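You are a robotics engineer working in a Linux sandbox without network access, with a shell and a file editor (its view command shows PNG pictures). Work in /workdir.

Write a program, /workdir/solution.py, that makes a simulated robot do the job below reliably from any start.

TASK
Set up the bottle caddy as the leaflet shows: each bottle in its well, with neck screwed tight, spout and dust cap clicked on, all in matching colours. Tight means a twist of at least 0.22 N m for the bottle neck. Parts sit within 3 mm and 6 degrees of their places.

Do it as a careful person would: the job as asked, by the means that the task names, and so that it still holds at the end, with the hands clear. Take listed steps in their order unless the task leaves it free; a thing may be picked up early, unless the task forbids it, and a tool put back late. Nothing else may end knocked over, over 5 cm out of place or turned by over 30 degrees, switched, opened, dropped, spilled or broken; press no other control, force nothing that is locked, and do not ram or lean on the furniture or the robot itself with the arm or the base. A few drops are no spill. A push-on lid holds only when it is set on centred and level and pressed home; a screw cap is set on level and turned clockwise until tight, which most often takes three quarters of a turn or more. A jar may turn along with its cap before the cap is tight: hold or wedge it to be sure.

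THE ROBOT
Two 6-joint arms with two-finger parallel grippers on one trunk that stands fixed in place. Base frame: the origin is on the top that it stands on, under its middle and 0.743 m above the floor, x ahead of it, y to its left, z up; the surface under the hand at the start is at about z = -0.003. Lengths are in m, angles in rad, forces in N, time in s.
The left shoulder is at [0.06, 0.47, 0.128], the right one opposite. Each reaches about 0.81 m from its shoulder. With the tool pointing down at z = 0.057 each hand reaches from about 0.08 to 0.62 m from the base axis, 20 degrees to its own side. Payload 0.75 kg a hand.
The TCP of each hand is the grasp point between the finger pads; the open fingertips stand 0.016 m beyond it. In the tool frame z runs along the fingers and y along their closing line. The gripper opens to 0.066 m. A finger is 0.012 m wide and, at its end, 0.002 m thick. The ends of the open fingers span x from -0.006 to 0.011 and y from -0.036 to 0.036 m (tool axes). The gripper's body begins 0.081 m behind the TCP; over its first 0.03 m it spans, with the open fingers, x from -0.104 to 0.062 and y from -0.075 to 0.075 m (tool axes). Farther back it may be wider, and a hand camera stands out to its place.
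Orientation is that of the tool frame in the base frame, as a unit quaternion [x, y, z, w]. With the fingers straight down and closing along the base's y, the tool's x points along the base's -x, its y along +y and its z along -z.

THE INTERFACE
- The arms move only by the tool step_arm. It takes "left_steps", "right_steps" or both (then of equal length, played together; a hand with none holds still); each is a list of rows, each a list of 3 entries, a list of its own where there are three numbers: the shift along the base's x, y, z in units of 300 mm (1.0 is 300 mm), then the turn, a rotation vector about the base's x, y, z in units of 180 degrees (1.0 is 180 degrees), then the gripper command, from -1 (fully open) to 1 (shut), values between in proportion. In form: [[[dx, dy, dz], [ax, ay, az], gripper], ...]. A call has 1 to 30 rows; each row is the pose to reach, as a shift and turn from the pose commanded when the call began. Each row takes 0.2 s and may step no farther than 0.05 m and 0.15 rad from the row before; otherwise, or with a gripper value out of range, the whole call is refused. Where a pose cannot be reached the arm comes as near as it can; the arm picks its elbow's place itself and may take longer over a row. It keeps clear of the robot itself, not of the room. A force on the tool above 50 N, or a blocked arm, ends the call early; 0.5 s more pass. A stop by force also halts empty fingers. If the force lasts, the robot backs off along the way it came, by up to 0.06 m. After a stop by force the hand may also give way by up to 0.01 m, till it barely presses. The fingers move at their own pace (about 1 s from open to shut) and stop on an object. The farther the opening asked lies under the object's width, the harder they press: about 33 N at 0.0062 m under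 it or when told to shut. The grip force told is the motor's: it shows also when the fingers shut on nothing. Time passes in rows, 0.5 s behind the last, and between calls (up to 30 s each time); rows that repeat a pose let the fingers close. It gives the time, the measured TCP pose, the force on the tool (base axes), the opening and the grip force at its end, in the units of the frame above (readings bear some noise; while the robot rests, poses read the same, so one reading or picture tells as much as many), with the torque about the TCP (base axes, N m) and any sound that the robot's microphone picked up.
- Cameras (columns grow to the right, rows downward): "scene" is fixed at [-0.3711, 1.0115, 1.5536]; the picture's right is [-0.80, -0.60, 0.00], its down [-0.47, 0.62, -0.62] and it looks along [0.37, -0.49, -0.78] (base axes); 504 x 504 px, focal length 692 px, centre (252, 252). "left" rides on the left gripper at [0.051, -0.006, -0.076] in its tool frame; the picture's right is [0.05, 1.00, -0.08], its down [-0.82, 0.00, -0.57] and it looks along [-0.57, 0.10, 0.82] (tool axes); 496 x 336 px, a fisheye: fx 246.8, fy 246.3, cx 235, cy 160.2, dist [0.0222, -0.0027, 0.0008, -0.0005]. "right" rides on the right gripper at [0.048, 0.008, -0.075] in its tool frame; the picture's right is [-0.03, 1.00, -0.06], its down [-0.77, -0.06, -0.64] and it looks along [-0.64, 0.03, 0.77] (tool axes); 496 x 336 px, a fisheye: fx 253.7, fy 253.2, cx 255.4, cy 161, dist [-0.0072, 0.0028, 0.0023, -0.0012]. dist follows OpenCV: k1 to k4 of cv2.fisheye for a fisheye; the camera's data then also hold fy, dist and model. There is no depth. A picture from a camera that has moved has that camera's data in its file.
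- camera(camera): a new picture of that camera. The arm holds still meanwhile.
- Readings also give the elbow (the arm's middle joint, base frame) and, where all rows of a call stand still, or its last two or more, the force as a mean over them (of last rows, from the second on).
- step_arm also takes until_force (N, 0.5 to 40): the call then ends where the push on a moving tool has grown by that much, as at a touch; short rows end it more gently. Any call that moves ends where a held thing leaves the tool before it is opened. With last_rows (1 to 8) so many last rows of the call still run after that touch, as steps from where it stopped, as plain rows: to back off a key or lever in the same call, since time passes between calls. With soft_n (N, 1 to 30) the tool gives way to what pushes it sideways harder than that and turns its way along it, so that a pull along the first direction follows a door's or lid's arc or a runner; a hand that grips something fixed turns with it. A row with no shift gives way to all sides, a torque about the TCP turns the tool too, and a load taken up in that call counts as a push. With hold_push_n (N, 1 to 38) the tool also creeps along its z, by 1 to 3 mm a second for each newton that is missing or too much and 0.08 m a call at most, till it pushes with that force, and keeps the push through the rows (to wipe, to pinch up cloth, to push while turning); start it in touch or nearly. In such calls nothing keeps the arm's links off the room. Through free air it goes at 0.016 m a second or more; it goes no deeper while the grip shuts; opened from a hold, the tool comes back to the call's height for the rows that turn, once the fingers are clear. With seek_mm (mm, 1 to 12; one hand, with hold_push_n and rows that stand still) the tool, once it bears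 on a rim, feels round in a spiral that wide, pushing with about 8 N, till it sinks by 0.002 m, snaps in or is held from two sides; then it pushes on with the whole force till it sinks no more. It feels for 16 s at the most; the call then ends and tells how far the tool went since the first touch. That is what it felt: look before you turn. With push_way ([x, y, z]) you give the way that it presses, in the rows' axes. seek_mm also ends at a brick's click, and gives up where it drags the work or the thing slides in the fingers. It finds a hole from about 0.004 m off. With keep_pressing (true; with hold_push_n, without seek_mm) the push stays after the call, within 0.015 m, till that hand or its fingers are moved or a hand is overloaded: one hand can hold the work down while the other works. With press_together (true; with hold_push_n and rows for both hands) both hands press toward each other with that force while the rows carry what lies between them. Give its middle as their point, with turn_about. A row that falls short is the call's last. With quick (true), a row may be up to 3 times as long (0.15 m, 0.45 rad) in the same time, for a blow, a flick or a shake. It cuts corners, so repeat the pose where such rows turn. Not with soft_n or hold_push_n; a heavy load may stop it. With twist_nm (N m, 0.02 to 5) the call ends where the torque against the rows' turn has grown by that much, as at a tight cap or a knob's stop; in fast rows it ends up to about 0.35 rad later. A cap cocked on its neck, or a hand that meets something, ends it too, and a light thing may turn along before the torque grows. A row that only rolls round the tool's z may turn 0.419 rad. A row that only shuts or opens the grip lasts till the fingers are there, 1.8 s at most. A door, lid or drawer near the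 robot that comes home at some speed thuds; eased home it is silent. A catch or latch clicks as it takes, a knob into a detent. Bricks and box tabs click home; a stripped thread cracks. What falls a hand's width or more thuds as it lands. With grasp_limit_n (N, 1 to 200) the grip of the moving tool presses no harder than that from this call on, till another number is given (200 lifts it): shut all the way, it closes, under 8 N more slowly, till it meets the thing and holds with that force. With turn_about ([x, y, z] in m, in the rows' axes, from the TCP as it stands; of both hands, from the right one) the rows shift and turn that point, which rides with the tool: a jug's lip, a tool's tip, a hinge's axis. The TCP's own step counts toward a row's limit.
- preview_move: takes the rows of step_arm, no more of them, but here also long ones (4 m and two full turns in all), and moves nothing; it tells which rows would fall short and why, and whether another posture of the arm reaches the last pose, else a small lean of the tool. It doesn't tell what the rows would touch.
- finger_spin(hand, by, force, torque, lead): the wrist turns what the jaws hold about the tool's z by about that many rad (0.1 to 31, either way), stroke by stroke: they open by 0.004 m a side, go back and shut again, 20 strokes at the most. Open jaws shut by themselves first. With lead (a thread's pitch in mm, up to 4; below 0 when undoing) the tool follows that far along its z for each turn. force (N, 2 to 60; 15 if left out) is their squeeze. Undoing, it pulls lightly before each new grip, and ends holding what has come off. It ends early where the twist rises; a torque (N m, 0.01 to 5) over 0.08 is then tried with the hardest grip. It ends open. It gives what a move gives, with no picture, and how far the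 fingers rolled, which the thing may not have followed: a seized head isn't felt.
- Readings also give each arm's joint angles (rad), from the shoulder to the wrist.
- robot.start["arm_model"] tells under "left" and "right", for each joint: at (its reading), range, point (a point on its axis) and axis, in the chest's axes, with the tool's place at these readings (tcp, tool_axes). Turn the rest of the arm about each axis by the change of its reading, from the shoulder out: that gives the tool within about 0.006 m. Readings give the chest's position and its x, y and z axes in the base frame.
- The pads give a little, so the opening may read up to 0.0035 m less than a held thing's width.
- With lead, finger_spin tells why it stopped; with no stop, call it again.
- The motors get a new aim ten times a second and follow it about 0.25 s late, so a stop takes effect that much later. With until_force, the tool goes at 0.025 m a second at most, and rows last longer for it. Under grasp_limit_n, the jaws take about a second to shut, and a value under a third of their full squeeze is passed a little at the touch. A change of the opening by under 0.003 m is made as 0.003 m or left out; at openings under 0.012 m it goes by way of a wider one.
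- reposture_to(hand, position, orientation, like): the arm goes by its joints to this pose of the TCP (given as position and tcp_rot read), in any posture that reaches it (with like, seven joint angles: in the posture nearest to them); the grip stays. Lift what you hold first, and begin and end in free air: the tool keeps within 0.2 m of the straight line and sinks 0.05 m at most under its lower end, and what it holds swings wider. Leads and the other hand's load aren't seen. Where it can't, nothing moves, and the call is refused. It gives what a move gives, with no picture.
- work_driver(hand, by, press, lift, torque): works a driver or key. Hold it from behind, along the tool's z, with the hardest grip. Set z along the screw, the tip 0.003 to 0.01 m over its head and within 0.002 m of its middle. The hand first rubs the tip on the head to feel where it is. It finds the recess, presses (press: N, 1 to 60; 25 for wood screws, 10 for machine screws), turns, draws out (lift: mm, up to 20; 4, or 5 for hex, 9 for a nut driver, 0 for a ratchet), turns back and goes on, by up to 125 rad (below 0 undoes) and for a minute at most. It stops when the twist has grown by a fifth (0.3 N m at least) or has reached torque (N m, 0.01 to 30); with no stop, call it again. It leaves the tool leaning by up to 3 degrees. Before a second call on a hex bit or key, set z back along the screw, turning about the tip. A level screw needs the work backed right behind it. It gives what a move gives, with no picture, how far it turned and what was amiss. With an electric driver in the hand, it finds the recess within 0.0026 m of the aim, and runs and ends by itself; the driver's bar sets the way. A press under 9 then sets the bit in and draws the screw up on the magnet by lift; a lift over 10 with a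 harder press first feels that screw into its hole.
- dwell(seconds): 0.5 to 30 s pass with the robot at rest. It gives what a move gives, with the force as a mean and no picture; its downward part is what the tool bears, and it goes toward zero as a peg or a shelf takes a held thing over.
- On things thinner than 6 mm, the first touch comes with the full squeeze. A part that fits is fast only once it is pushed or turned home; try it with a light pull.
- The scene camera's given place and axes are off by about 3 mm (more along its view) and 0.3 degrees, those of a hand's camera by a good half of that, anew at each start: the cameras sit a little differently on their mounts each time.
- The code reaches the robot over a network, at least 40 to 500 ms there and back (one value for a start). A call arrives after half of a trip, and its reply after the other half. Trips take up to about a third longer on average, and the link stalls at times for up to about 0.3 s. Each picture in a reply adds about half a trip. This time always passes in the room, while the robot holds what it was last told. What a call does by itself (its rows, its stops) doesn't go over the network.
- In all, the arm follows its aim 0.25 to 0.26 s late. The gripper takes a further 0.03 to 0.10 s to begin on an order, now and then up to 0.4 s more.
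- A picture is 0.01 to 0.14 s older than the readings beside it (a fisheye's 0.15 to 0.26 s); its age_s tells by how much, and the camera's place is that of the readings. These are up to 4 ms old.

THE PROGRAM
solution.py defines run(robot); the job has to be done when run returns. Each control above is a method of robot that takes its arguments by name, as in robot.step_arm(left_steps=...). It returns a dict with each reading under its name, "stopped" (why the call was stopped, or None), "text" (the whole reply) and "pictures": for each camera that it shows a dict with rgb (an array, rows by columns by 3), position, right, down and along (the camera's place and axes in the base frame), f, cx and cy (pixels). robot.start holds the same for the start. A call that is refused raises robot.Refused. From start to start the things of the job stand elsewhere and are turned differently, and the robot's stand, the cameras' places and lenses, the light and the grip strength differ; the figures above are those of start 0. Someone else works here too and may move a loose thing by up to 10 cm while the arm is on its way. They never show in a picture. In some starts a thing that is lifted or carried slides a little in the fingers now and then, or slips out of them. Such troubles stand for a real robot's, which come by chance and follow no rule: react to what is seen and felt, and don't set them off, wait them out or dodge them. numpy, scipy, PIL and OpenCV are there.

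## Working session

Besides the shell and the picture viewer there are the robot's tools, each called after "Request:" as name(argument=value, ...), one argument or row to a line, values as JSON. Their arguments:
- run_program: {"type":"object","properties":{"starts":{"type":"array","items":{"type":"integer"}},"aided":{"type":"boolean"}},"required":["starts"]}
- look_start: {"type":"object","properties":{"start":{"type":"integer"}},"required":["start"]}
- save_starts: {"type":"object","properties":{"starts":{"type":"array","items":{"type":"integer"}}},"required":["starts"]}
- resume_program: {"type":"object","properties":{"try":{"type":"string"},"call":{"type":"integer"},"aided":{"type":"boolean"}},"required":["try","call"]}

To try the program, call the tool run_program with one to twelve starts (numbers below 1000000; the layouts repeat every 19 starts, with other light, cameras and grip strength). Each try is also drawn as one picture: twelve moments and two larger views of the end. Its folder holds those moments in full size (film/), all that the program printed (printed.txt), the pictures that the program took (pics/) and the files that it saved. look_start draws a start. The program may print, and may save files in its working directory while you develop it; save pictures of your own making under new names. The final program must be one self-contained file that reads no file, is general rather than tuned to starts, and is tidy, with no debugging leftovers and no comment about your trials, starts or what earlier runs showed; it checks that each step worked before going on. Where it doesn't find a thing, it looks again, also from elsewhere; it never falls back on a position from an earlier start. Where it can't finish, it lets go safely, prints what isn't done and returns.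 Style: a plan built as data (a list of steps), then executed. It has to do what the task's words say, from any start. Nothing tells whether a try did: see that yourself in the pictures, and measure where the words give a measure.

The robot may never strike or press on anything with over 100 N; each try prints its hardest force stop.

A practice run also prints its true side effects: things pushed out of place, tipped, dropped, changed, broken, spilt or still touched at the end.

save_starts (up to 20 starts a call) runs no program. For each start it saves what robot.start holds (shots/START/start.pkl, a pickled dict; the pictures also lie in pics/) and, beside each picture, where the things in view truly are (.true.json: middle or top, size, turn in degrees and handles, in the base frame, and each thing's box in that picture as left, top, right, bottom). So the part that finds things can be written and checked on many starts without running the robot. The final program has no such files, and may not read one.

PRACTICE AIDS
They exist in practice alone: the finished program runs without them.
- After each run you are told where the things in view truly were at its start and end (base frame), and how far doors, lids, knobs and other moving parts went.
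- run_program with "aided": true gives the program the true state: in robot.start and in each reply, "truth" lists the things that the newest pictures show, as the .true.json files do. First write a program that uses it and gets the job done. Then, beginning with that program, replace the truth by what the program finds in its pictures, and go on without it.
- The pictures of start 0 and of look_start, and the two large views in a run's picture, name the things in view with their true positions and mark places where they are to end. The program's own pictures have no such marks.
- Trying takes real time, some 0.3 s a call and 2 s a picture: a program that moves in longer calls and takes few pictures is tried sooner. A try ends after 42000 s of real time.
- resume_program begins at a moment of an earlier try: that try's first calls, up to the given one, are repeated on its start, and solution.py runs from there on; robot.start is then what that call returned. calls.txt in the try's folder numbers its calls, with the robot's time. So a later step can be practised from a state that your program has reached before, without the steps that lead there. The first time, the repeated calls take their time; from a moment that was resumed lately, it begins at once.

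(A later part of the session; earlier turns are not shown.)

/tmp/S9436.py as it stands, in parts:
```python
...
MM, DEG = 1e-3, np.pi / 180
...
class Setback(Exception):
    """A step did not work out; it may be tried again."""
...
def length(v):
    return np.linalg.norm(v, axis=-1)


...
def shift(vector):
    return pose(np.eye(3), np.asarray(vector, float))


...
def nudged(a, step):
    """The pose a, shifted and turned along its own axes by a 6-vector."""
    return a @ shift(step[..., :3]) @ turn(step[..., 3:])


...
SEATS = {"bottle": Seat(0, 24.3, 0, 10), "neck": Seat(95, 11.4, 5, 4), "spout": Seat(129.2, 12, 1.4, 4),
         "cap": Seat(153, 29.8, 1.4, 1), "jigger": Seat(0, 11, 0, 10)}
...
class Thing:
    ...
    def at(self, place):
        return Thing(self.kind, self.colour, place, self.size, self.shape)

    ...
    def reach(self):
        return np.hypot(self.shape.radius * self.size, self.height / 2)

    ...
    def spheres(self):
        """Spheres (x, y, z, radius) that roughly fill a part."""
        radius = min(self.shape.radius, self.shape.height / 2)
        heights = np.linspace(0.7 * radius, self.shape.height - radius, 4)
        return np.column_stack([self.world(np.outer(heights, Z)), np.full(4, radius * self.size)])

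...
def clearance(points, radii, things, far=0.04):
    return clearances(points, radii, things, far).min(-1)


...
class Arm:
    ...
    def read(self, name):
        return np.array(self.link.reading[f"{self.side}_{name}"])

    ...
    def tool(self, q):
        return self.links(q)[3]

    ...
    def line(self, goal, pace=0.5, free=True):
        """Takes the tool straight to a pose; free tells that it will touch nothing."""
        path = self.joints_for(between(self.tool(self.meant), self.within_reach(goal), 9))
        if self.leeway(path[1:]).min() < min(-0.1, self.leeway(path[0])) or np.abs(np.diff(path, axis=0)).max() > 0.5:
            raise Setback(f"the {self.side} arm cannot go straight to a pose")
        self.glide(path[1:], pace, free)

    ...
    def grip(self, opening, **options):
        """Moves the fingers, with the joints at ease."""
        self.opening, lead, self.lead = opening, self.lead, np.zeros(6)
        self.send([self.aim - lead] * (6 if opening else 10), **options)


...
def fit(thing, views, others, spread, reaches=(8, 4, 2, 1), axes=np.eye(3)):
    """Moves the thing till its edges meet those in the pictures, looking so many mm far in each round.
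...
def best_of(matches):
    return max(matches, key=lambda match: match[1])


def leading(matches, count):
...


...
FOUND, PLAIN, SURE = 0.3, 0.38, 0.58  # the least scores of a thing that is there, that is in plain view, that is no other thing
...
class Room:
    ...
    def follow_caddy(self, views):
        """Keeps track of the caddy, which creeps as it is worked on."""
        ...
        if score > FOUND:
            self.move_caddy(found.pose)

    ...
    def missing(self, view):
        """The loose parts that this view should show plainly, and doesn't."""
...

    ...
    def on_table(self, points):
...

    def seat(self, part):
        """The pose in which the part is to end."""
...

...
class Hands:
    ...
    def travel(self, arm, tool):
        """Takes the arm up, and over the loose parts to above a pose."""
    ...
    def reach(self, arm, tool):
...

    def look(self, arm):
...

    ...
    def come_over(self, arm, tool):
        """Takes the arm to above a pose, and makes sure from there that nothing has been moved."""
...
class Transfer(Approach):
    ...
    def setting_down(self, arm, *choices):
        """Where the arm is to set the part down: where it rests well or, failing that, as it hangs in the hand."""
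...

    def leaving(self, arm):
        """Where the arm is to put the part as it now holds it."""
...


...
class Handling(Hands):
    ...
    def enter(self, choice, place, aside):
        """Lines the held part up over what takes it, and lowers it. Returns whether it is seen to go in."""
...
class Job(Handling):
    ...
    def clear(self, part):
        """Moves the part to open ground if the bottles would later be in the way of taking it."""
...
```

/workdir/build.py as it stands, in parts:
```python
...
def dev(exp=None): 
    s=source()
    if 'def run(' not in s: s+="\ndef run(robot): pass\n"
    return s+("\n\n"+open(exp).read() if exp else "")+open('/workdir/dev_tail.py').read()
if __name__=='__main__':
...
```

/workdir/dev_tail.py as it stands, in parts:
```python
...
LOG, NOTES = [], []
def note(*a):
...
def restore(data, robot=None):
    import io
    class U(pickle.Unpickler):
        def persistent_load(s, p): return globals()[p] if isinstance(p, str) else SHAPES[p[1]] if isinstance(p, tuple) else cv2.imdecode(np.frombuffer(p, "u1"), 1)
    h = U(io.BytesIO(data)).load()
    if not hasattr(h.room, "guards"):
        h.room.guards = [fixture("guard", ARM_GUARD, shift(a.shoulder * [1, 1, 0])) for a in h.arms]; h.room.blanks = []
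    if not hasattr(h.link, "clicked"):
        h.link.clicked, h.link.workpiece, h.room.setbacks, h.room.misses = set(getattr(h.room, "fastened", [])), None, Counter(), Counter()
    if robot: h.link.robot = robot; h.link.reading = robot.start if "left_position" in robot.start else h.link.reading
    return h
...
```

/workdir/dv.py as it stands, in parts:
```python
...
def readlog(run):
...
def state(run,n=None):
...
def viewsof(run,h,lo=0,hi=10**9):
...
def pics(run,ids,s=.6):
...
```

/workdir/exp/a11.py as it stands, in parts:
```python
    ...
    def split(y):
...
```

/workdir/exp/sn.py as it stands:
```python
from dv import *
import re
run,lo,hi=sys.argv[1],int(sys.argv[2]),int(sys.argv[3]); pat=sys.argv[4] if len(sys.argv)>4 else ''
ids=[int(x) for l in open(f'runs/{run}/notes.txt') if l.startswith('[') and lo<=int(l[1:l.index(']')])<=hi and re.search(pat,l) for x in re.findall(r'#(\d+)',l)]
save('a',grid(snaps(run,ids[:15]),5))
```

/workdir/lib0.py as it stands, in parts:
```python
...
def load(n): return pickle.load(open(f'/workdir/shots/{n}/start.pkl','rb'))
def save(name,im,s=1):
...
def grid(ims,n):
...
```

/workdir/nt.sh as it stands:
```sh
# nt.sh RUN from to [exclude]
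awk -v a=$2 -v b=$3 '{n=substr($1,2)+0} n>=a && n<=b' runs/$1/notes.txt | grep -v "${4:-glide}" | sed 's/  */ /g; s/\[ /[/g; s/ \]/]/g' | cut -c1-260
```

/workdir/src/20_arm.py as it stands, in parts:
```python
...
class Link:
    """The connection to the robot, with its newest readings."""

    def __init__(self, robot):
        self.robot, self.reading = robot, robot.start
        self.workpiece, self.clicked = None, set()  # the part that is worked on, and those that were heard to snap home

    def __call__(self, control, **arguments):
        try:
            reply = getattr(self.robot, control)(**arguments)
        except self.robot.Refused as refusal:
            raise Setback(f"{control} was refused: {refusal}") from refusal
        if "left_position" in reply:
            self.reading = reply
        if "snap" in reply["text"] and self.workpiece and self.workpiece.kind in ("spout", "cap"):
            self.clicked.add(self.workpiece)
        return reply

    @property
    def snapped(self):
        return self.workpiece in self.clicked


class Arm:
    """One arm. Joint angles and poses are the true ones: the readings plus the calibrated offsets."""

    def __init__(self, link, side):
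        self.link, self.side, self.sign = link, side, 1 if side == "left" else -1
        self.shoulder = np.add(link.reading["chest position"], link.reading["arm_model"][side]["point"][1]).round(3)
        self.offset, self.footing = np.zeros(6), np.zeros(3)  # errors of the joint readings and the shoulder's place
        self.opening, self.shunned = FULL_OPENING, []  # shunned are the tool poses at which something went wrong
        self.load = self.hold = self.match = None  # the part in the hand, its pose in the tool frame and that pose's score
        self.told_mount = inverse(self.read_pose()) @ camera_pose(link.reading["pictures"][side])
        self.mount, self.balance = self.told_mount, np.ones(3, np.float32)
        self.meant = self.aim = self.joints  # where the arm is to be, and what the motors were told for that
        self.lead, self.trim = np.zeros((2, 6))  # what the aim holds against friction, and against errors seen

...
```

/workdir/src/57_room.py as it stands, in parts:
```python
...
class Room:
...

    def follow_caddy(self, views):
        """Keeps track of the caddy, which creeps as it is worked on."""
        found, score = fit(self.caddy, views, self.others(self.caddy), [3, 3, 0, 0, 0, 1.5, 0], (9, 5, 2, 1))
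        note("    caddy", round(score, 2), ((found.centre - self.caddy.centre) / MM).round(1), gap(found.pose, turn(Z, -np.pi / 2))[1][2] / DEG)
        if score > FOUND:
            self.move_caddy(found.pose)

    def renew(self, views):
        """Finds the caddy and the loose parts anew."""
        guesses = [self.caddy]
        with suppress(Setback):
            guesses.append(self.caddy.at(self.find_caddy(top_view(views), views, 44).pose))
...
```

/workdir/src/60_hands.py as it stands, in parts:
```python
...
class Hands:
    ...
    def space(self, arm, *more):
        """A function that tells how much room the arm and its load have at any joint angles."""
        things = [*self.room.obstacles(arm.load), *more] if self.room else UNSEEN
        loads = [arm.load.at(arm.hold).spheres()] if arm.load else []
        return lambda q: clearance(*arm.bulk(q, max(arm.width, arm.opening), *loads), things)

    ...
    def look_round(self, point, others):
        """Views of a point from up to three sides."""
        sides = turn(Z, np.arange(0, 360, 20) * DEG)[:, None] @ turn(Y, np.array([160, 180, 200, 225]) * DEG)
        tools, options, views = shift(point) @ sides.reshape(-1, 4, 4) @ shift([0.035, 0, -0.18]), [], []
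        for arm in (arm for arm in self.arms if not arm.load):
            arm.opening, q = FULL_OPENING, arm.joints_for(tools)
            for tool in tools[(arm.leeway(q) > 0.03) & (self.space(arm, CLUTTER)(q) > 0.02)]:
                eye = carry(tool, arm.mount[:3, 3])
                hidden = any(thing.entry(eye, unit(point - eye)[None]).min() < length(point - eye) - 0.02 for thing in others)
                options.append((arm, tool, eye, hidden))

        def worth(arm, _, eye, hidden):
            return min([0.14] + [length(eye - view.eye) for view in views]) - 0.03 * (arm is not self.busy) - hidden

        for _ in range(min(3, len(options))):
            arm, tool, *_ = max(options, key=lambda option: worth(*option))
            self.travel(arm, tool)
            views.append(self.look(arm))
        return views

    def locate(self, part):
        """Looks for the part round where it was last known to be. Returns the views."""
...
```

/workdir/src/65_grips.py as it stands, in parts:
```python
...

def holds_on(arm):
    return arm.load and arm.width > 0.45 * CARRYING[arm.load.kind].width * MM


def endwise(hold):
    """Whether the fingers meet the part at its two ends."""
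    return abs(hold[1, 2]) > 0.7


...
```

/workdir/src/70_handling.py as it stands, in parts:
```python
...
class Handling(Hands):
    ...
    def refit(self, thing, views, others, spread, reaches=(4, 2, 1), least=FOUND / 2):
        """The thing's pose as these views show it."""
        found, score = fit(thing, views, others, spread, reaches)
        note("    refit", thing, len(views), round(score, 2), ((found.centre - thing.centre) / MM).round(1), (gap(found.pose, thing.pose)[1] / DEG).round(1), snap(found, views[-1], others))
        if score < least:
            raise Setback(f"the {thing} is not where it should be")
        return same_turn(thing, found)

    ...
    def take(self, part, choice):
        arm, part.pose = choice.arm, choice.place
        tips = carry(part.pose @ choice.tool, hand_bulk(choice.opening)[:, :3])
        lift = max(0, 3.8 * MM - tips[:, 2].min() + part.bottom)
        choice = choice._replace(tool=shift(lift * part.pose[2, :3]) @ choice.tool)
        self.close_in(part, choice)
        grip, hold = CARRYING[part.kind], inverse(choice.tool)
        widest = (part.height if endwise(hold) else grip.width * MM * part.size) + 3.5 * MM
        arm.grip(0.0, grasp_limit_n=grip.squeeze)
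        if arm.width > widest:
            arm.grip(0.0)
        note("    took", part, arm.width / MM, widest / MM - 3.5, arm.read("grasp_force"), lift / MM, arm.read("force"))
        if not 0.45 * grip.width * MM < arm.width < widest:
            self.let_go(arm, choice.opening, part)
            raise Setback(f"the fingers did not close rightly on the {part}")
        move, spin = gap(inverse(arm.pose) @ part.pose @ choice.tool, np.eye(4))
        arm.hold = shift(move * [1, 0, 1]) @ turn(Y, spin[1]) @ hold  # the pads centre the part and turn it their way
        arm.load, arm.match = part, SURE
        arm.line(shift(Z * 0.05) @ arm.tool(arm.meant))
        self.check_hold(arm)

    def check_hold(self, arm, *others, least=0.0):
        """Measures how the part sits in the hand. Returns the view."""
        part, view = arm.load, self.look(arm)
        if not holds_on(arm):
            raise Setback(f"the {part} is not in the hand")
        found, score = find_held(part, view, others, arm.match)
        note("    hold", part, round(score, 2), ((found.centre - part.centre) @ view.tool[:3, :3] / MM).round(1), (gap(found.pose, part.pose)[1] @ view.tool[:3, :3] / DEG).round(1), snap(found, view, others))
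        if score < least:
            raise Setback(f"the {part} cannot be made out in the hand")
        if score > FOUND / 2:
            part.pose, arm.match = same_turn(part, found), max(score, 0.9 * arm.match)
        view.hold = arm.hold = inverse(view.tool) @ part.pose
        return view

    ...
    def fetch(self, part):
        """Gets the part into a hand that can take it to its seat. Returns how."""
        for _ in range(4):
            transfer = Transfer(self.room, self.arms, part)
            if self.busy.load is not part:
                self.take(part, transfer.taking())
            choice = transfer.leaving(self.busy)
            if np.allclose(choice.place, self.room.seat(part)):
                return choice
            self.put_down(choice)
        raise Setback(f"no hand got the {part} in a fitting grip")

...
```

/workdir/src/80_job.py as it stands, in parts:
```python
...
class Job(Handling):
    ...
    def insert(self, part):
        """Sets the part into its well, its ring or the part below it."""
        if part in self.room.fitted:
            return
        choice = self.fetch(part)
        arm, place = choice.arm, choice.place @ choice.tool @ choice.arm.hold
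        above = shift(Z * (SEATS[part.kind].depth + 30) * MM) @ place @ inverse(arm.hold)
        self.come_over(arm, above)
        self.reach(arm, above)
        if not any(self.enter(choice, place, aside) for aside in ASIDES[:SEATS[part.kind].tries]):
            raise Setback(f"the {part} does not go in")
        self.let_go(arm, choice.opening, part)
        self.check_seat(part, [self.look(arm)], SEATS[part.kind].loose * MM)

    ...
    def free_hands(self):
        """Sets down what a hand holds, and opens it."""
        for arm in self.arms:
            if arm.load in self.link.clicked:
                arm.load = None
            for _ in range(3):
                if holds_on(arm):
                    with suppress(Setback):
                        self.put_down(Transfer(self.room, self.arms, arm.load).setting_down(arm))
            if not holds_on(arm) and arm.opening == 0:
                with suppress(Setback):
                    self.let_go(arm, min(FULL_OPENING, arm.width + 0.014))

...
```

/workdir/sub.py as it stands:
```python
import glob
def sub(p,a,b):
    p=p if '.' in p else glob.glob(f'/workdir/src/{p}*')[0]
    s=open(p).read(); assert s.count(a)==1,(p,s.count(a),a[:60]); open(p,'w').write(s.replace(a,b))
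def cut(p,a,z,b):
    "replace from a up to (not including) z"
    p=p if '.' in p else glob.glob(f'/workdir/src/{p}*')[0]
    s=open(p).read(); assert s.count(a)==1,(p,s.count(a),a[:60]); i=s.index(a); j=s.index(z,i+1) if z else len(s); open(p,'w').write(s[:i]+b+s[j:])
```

```bash
cd /workdir && cat > /tmp/t.py <<'EOF'
from dv import *
for run,rng,s in (('031_start32',range(375,392),'right'),('031_start32',range(684,696),'left'),('031_start32',range(1449,1455),'left'),('031_start27',range(1391,1396),'left')):
  st,L=readlog(run)
  for i in rng:
    n,k,o,t=L[i]
    if n=='camera': print(i+1,k['camera'],[((np.array(x['centre'])*1e3).round().astype(int).tolist(),x['tilt']) for x in o['truth'] if x['name'] in('bottle neck',)][:1])
    else: print(i+1,n,len(k.get(s+'_steps',[])),o['clock'],o[s+'_position'],o[s+'_gripper_width'],o[s+'_grasp_force'],o[s+'_force'])
save('a',grid(pics('031_start32',[376,382,384,389]),4))
EOF
./py /tmp/t.py
```

```text
376 right [([589, -333, 14], 0)]
377 step_arm 3 631.7 [0.5875, -0.3354, 0.0081] 0.0639 0.0 [1.2, 0.3, 2.5]
378 step_arm 10 634.5 [0.5877, -0.3353, 0.0082] 0.0484 12.9 [0.9, -0.7, 0.8]
379 step_arm 7 636.8 [0.5883, -0.3345, 0.0508] 0.024 0.1 [-0.6, 0.5, 0.0]
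380 reposture_to 0 637.8 [0.5886, -0.3342, 0.0508] 0.0229 12.7 [2.9, 0.3, -0.5]
381 step_arm 24 645.2 [0.1355, -0.0744, 0.177] 0.0213 15.9 [4.7, 7.0, 0.5]
382 right [([155, -88, 150], 69)]
383 step_arm 10 648.4 [0.1333, -0.0741, 0.0378] 0.0212 14.9 [-0.5, 0.8, 3.4]
384 right [([155, -88, 17], 86)]
385 step_arm 6 650.9 [0.1337, -0.0746, 0.0376] 0.0352 0.6 [-1.8, -2.4, -1.1]
386 step_arm 7 653.0 [0.1552, -0.0847, 0.0707] 0.0352 0.1 [-0.8, 0.6, -4.3]
387 step_arm 25 658.9 [0.097, -0.0703, 0.2013] 0.066 0.1 [-0.5, -4.4, -2.8]
388 step_arm 6 660.9 [0.0927, -0.0684, 0.2085] 0.066 0.1 [-0.1, -7.2, -4.2]
389 right [([149, -82, 10], 112)]
390 step_arm 13 664.7 [0.2317, -0.0709, 0.1769] 0.066 0.2 [-6.1, -7.1, -1.9]
391 right [([149, -82, 10], 112)]
392 step_arm 25 670.9 [0.1788, -0.1529, 0.185] 0.066 0.0 [3.1, 5.9, 0.8]
685 left [([54, 242, 10], 112)]
686 step_arm 3 1116.9 [0.0508, 0.2258, 0.0334] 0.066 0.1 [2.6, 2.8, 4.1]
687 step_arm 10 1119.7 [0.0514, 0.2257, 0.034] 0.0416 14.4 [-0.5, -1.3, 2.0]
688 step_arm 7 1121.7 [0.0506, 0.2263, 0.071] 0.0033 0.0 [-0.9, -0.1, 0.1]
689 reposture_to 0 1122.7 [0.0506, 0.2263, 0.071] 0.0 25.2 [-0.9, -0.8, -0.4]
690 step_arm 6 1124.9 [0.0506, 0.2263, 0.071] 0.014 0.0 [-1.5, -2.1, -2.7]
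691 step_arm 7 1127.1 [0.0151, 0.2266, 0.0859] 0.014 0.1 [4.7, 2.6, 2.1]
692 step_arm 25 1132.9 [0.1723, 0.1848, 0.201] 0.066 0.0 [-1.9, 5.7, -1.2]
693 step_arm 23 1138.3 [0.4357, 0.2686, 0.2993] 0.066 0.0 [-8.6, 2.6, -4.6]
694 left [([52, 242, 10], 112)]
695 step_arm 10 1141.5 [0.3888, 0.2607, 0.305] 0.066 0.1 [8.9, -3.5, 5.1]
696 left [([52, 242, 10], 112)]
1450 step_arm 10 2410.7 [0.4491, 0.4503, 0.0114] 0.0125 3.7 [4.5, -1.3, 1.5]
1451 step_arm 7 2413.4 [0.4499, 0.4497, 0.0597] 0.0001 0.0 [2.6, -0.6, -0.1]
1452 reposture_to 0 2414.3 [0.4499, 0.4497, 0.0597] 0.0001 0.0 [2.1, -0.2, -0.7]
1453 step_arm 6 2416.5 [0.4499, 0.4497, 0.0597] 0.0141 0.1 [1.8, 0.0, -0.2]
1454 step_arm 7 2418.7 [0.4679, 0.442, 0.0944] 0.0141 0.0 [-10.0, 1.3, -1.5]
1455 step_arm 25 2424.6 [0.3603, 0.4523, 0.1901] 0.066 0.0 [6.0, -0.7, 1.9]
1392 step_arm 10 1878.5 [0.3408, 0.3355, 0.0097] 0.0276 2.9 [0.4, 0.2, 0.2]
1393 step_arm 7 1881.0 [0.3408, 0.335, 0.0628] 0.0077 0.0 [2.7, 0.1, 1.1]
1394 reposture_to 0 1881.8 [0.3403, 0.3348, 0.0628] 0.0003 0.0 [-0.6, -1.1, -0.7]
1395 step_arm 6 1883.8 [0.3403, 0.3348, 0.0628] 0.0143 0.1 [1.9, -0.2, -0.3]
1396 step_arm 7 1885.7 [0.3405, 0.3378, 0.1024] 0.0143 0.1 [0.4, -0.2, -4.9]
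```

View /workdir/v/a.png

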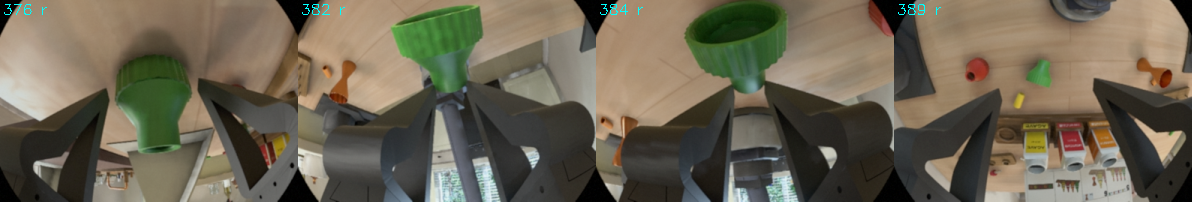

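```bash
cd /workdir && cat > /tmp/e.py <<'EOF'
from sub import *
cut('65','def holds_on(','def endwise','')
sub('20','''    @property
    def support(self):''','''    @property
    def holds_on(self):
        return self.load is not None and self.width > 4 * MM

    @property
    def has_slipped(self):
        """Whether the fingers have lost their load, or hold it only by a narrower place than at first."""
        return self.load is not None and (self.width < self.span - 5 * MM or not self.holds_on)

    @property
    def support(self):''')
sub('20','''        self.load = self.hold = self.match = None  # the part in the hand, its pose in the tool frame and that pose's score
''','''        self.load = self.hold = self.match = None  # the part in the hand, its pose in the tool frame and that pose's score
        self.span = 0.0  # how wide it was when it was taken
''')
sub('60',"[arm.load.at(arm.hold).spheres()] if","[arm.load.at(arm.hold).spheres() + [0, 0, 0, 0.03 * arm.has_slipped]] if")
sub('70',"arm.load, arm.match = part, SURE","arm.load, arm.match, arm.span = part, SURE, arm.width")
sub('70',"        if not holds_on(arm):","        if not arm.holds_on:")
sub('70','''        if score < least:
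            raise Setback(f"the {part} cannot be made out in the hand")''','''        if score < least:
            raise Setback(f"the {part} cannot be made out in the hand")''')
sub('70','''            choice = transfer.leaving(self.busy)
''','''            choice = transfer.setting_down(self.busy) if self.busy.has_slipped else transfer.leaving(self.busy)
''')
sub('80',"                if holds_on(arm):","                if arm.holds_on:")
sub('80',"if not holds_on(arm) and","if not arm.holds_on and")
cut('57','    def follow_caddy(','        note("    caddy"','''    def follow_caddy(self, views):
        """Keeps track of the caddy, which creeps as it is worked on and may have been pushed."""
        others, spread = self.others(self.caddy), [4, 4, 0, 0, 0, 2, 0]
        found, score = fit(self.caddy, views, others, spread, (9, 5, 2, 1))
        if score < 0.45:
            pushes = np.array(list(itertools.product([-0.012, 0, 0.012], [-0.024, -0.012, 0, 0.012, 0.024], [0], [0], [0], [-0.09, 0, 0.09])))
            rough = [fit(self.caddy.at(place), views, others, spread, (9, 5)) for place in nudged(self.caddy.pose, pushes)]
            pushed = best_of(fit(guess, views, others, spread, (5, 3, 2, 1)) for guess in leading(rough, 4))
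            note("    pushed?", score, pushed[1])
            found, score = pushed if pushed[1] > max(score + 0.12, PLAIN) else (found, score)
''')
sub('60','''        self.travel(arm, tool)
        for part in self.room.missing(self.look(arm)):''','''        self.travel(arm, tool)
        view = self.look(arm)
        if clearance(self.room.on_table(tool[None, :3, 3]), np.zeros(1), [self.room.caddy]) < 0.02:
            self.room.follow_caddy([view])
        for part in self.room.missing(view):''')
sub('dev_tail.py','    if robot: h.link.robot','    for a in h.arms: a.span = getattr(a, "span", 0.0)\n    if robot: h.link.robot')
EOF
PYTHONPATH=. python3 /tmp/e.py; cat > exp/fol.py <<'EOF'
from dv import *
import re
S.ECHO=False
for run in sys.argv[1:]:
    N=open(f'runs/{run}/notes.txt').read(); C=[(int(m[1]),m[2],m[3],m[4]) for m in re.finditer(r'\[(\d+)\] STEP (\w+) (\w+) (\w+) checkpoint',N)]; out=[]
    for (c,act,col,kind),(d,*_) in zip(C,C[1:]):
        if d==c: continue
        h=state(run,c); R=h.room; seat=R.seat(R.parts[kind,col]); V=viewsof(run,h,c+1,d)
        v=next((v for v in V.values() if length((v.tool-seat)[:2,3])<.065),None)
        if v is None: continue
        S.NOTES.clear(); t=time.time(); R.follow_caddy([v]); m=(R.seat(R.parts[kind,col])-seat)[:2,3]/MM; sc=S.NOTES[-1].split()[2]
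        out.append(f"{c}{act[0]}{kind[0]} {sc[1:]}"+('?'+'/'.join(x[1:4] for x in S.NOTES[0].split()[2:]) if len(S.NOTES)>1 else '')+(f" {m.round().astype(int).tolist()}" if length(m)>4 else ''))
    print(run,' | '.join(out))
EOF
(./py exp/fol.py 031_start32 031_start26 > /tmp/o1 2>&1 & ./py exp/fol.py 029_start29 028_start9 > /tmp/o2 2>&1; wait); cat /tmp/o1 /tmp/o2
```

```text
031_start32 127ib .51 | 203ib .25?.25/.25 | 248ib .25?.25/.25 | 304ib .22?.21/.22 | 394in .14?.13/.28 | 498in .44?.21/.44 [-14, 10] | 599in .47?.21/.46 [-20, -2] | 766in .57 | 815tn .61 | 850in .49 | 892tn .54 | 934in .47 | 970tn .47 | 1013in .46 | 1084tn .51 | 1132is .54 | 1177cs .71 | 1208is .56 | 1256cs .68 | 1290is .51 | 1327cs .62 | 1362is .52 | 1408cs .6 | 1461ic .42?.42/.42 | 1508cc .68 | 1528ic .47 | 1587ic .34?.33/.33 | 1640ic .56 | 1700cc .78 | 1720ic .56 | 1771cc .66
031_start26 70ib .59 | 210ib .37?.37/.37 | 258ib .25?.24/.24 | 304ib .29?.28/.29 | 356in .26?.26/.30 | 398tn .53 | 442in .1?.09/.25 | 488tn .53 | 538in .36?.35/.36 | 582tn .56 | 637in .37?.36/.36 | 684tn .63 | 732tn .63 | 771is .54 | 815cs .66 | 839is .61 | 916cs .57 | 943is .6 | 991cs .67 | 1015is .53 | 1087cs .7 | 1112ic .51 | 1184cc .55 | 1210ic .41?.40/.40 | 1303cc .66 | 1333ic .32?.31/.31 | 1385cc .66 | 1463ic .41?.40/.40 | 1516cc .67
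029_start29 70ib .27?.27/.28 | 169ib .31?.31/.34 | 423ib .6 | 467ib .45 | 523ib .34?.34/.37 | 570in ?/.00 | 618tn .56 | 661in .4?.40/.40 | 734tn .6 | 776in .4?.40/.40 | 821tn .63 | 906in .36?.36/.39 | 951tn .62 | 996is .5 | 1040cs .74 | 1071is .41?.41/.45 | 1116cs .73 | 1149is .42?.42/.43 | 1215cs .61 | 1250is .52 | 1301is .54 | 1352cs .66 | 1384ic .51 | 1447cc .79 | 1473ic .51 | 1532cc .74 | 1585ic .43?.43/.43 | 1649ic .37?.36/.35 | 1714cc .67 | 1745ic .35?.35/.34 | 1803cc .7
028_start9 100ib .65 | 140ib .34?.33/.33 | 185ib .35?.35/.34 | 286ib .29?.28/.28 | 377in ?/.12 | 428tn .51 | 483in .63 | 510in .38?.38/.38 | 549tn .62 | 603in .31?.31/.32 | 639tn .52 | 787in ?/ | 837tn .61 | 887is .44?.44/.43 | 958cs .65 | 982is .43?.42/.44 | 1046cs .59 | 1093is ?/ | 1138cs .69 | 1165is .47 | 1204cs .69 | 1227cs .55 | 1341cs .52 | 1390cs .59 | 1434cs .58 | 1549cs .6 | 1594cs .55 | 1636cs .55 | 1749ic .63 | 1797cc .57 | 1826ic .45?.44/.45 | 1882cc .7 | 1912ic .44?.44/.44 | 1962cc .67
```

```bash
cd /workdir && cat > /tmp/e.py <<'EOF'
from sub import *
cut('80','''        arm, place = choice.arm, choice.place @''','''        if not any(self.enter''','''        arm, spin, above = choice.arm, choice.tool @ choice.arm.hold, shift(Z * (SEATS[part.kind].depth + 30) * MM)
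        self.come_over(arm, above @ self.room.seat(part) @ choice.tool)
        self.reach(arm, above @ self.room.seat(part) @ choice.tool)
''')
sub('80',"self.enter(choice, place, aside)","self.enter(choice, self.room.seat(part) @ spin, aside)")
sub('70','''        if arm.width > widest:
            arm.grip(0.0)
''','''        if arm.width > widest:  # the fingertips may drag on the table
            arm.line(shift(Z * 1.5 * MM) @ arm.tool(arm.meant), 0.15, free=False)
            arm.grip(0.0, grasp_limit_n=grip.squeeze)
''')
EOF
PYTHONPATH=. python3 /tmp/e.py; sh nt.sh 031_start27 1378 1440 "settle\|slid\|swung\|glide" | cut -c1-170;  ./py exp/sn.py 031_start27 1378 1440 "refit|reloc|hold" | head -3
```

```text
[1381] clicked ([('bottle', [336, -65, 60], 0), ('neck', [336, -65, 123], 0), ('spout', [336, -65, 160], 0), ('cap', [336, -65, 174], 0)], array([340.4, -66.2, 172.8]))
[1381] STEP insert yellow cap checkpoint 1381
[1381] choice yellow cap [41.0, inf, 43.4, inf, 10.6, inf] left 180
[1386] refit yellow cap 1 0.66 [-0. -0.2 0.8] [-0.4 0.1 1.5] #318
[1388] refit yellow cap 2 0.66 [-0.1 0.3 0.6] [-0.1 0. 0.] #319
[1390] refit yellow cap 2 0.62 [-0. 0.2 0.1] [-0.3 0.1 -0.4] #320
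[1391] lower 0.07019 [1. -0.4 -1.1] [1.1 0.8 2.8]
[1392] took yellow cap 27.6 32.72 2.9 0.06766 [0.4 0.2 0.2]
[1393] robot: step_arm ['stopped in row 7 (left hand): the held thing left the tool; the commanded pose is now the measured one']
[1394] SETBACK insert yellow cap the left arm did not get there: stopped in row 7 (left hand): the held thing left the tool; the commanded pose is now the measured one
[1402] yellow cap 0 [0.3483 0.3304 -0.0018] 3 0.8423
[1402] relocate yellow cap [0.04, 0.0, 0.84] [0.3442 0.3318 0.0518] [0.3483 0.3304 -0.0018] [0.3882 0.9214 -0.0153] ['#321', '#322', '#323']
[1402] STEP insert yellow cap checkpoint 1402
[1402] choice yellow cap [44.2, inf, 38.9, inf, 14.9, inf] left 180
[1406] refit yellow cap 1 0.6 [0. 0.1 -0.2] [-0.4 0.2 -0.7] #324
[1411] refit yellow cap 2 0.55 [-0.1 0.4 1.6] [-0.1 0. 1.4] #325
[1411] SETBACK insert yellow cap the yellow cap lies the other way round
[1411] STEP insert yellow cap checkpoint 1411
[1411] choice yellow cap [35.2, inf, 31.8, inf, 14.0, inf] left 180
[1415] refit yellow cap 1 0.41 [0.3 -0.5 0.3] [-0.9 0.4 -3.5] #326
[1419] refit yellow cap 2 0.46 [-0.9 0.2 0.4] [-0.4 0.3 -1.4] #327
[1419] SETBACK insert yellow cap the yellow cap lies the other way round
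[1419] STEP insert yellow cap checkpoint 1419
[1419] choice yellow cap [34.1, inf, 30.3, inf, 15.4, inf] left 180
[1423] refit yellow cap 1 0.63 [0.1 0.9 -1.] [0.5 -0.2 3.3] #328
[1425] refit yellow cap 2 0.66 [0.2 -0.2 -0.5] [0.8 -0.3 1.1] #329
[1427] refit yellow cap 2 0.6 [0.1 -0.4 -0.5] [-0.7 0.3 -0.4] #330
[1428] lower 0.5181 [-0.4 0.1 -0.3] [0.8 -1.9 3.9]
[1429] took yellow cap 28.8 32.72 2.3 2.243 [-1.8 -0.1 0.2]
[1431] hold yellow cap 0.44 [-0.3 -0. 0.3] [-0.1 -0. 0.2] #331
[1431] choice yellow cap [inf, 7.3, 24.6, 36.0] left -60
[1436] hold yellow cap 0.77 [0.5 0. -0.6] [-0. 0.1 0.1] #332
[1438] lower 6 [-0.4 0.5 5.5] [0.1 -1.7 3.7]
[1439] lower 2 [-0.4 0.3 2.9] [1.5 -0.5 7.4]
[1440] lower -0.8653 [-0.3 0.2 -0.3] [-0.4 -1.1 4.6]
```

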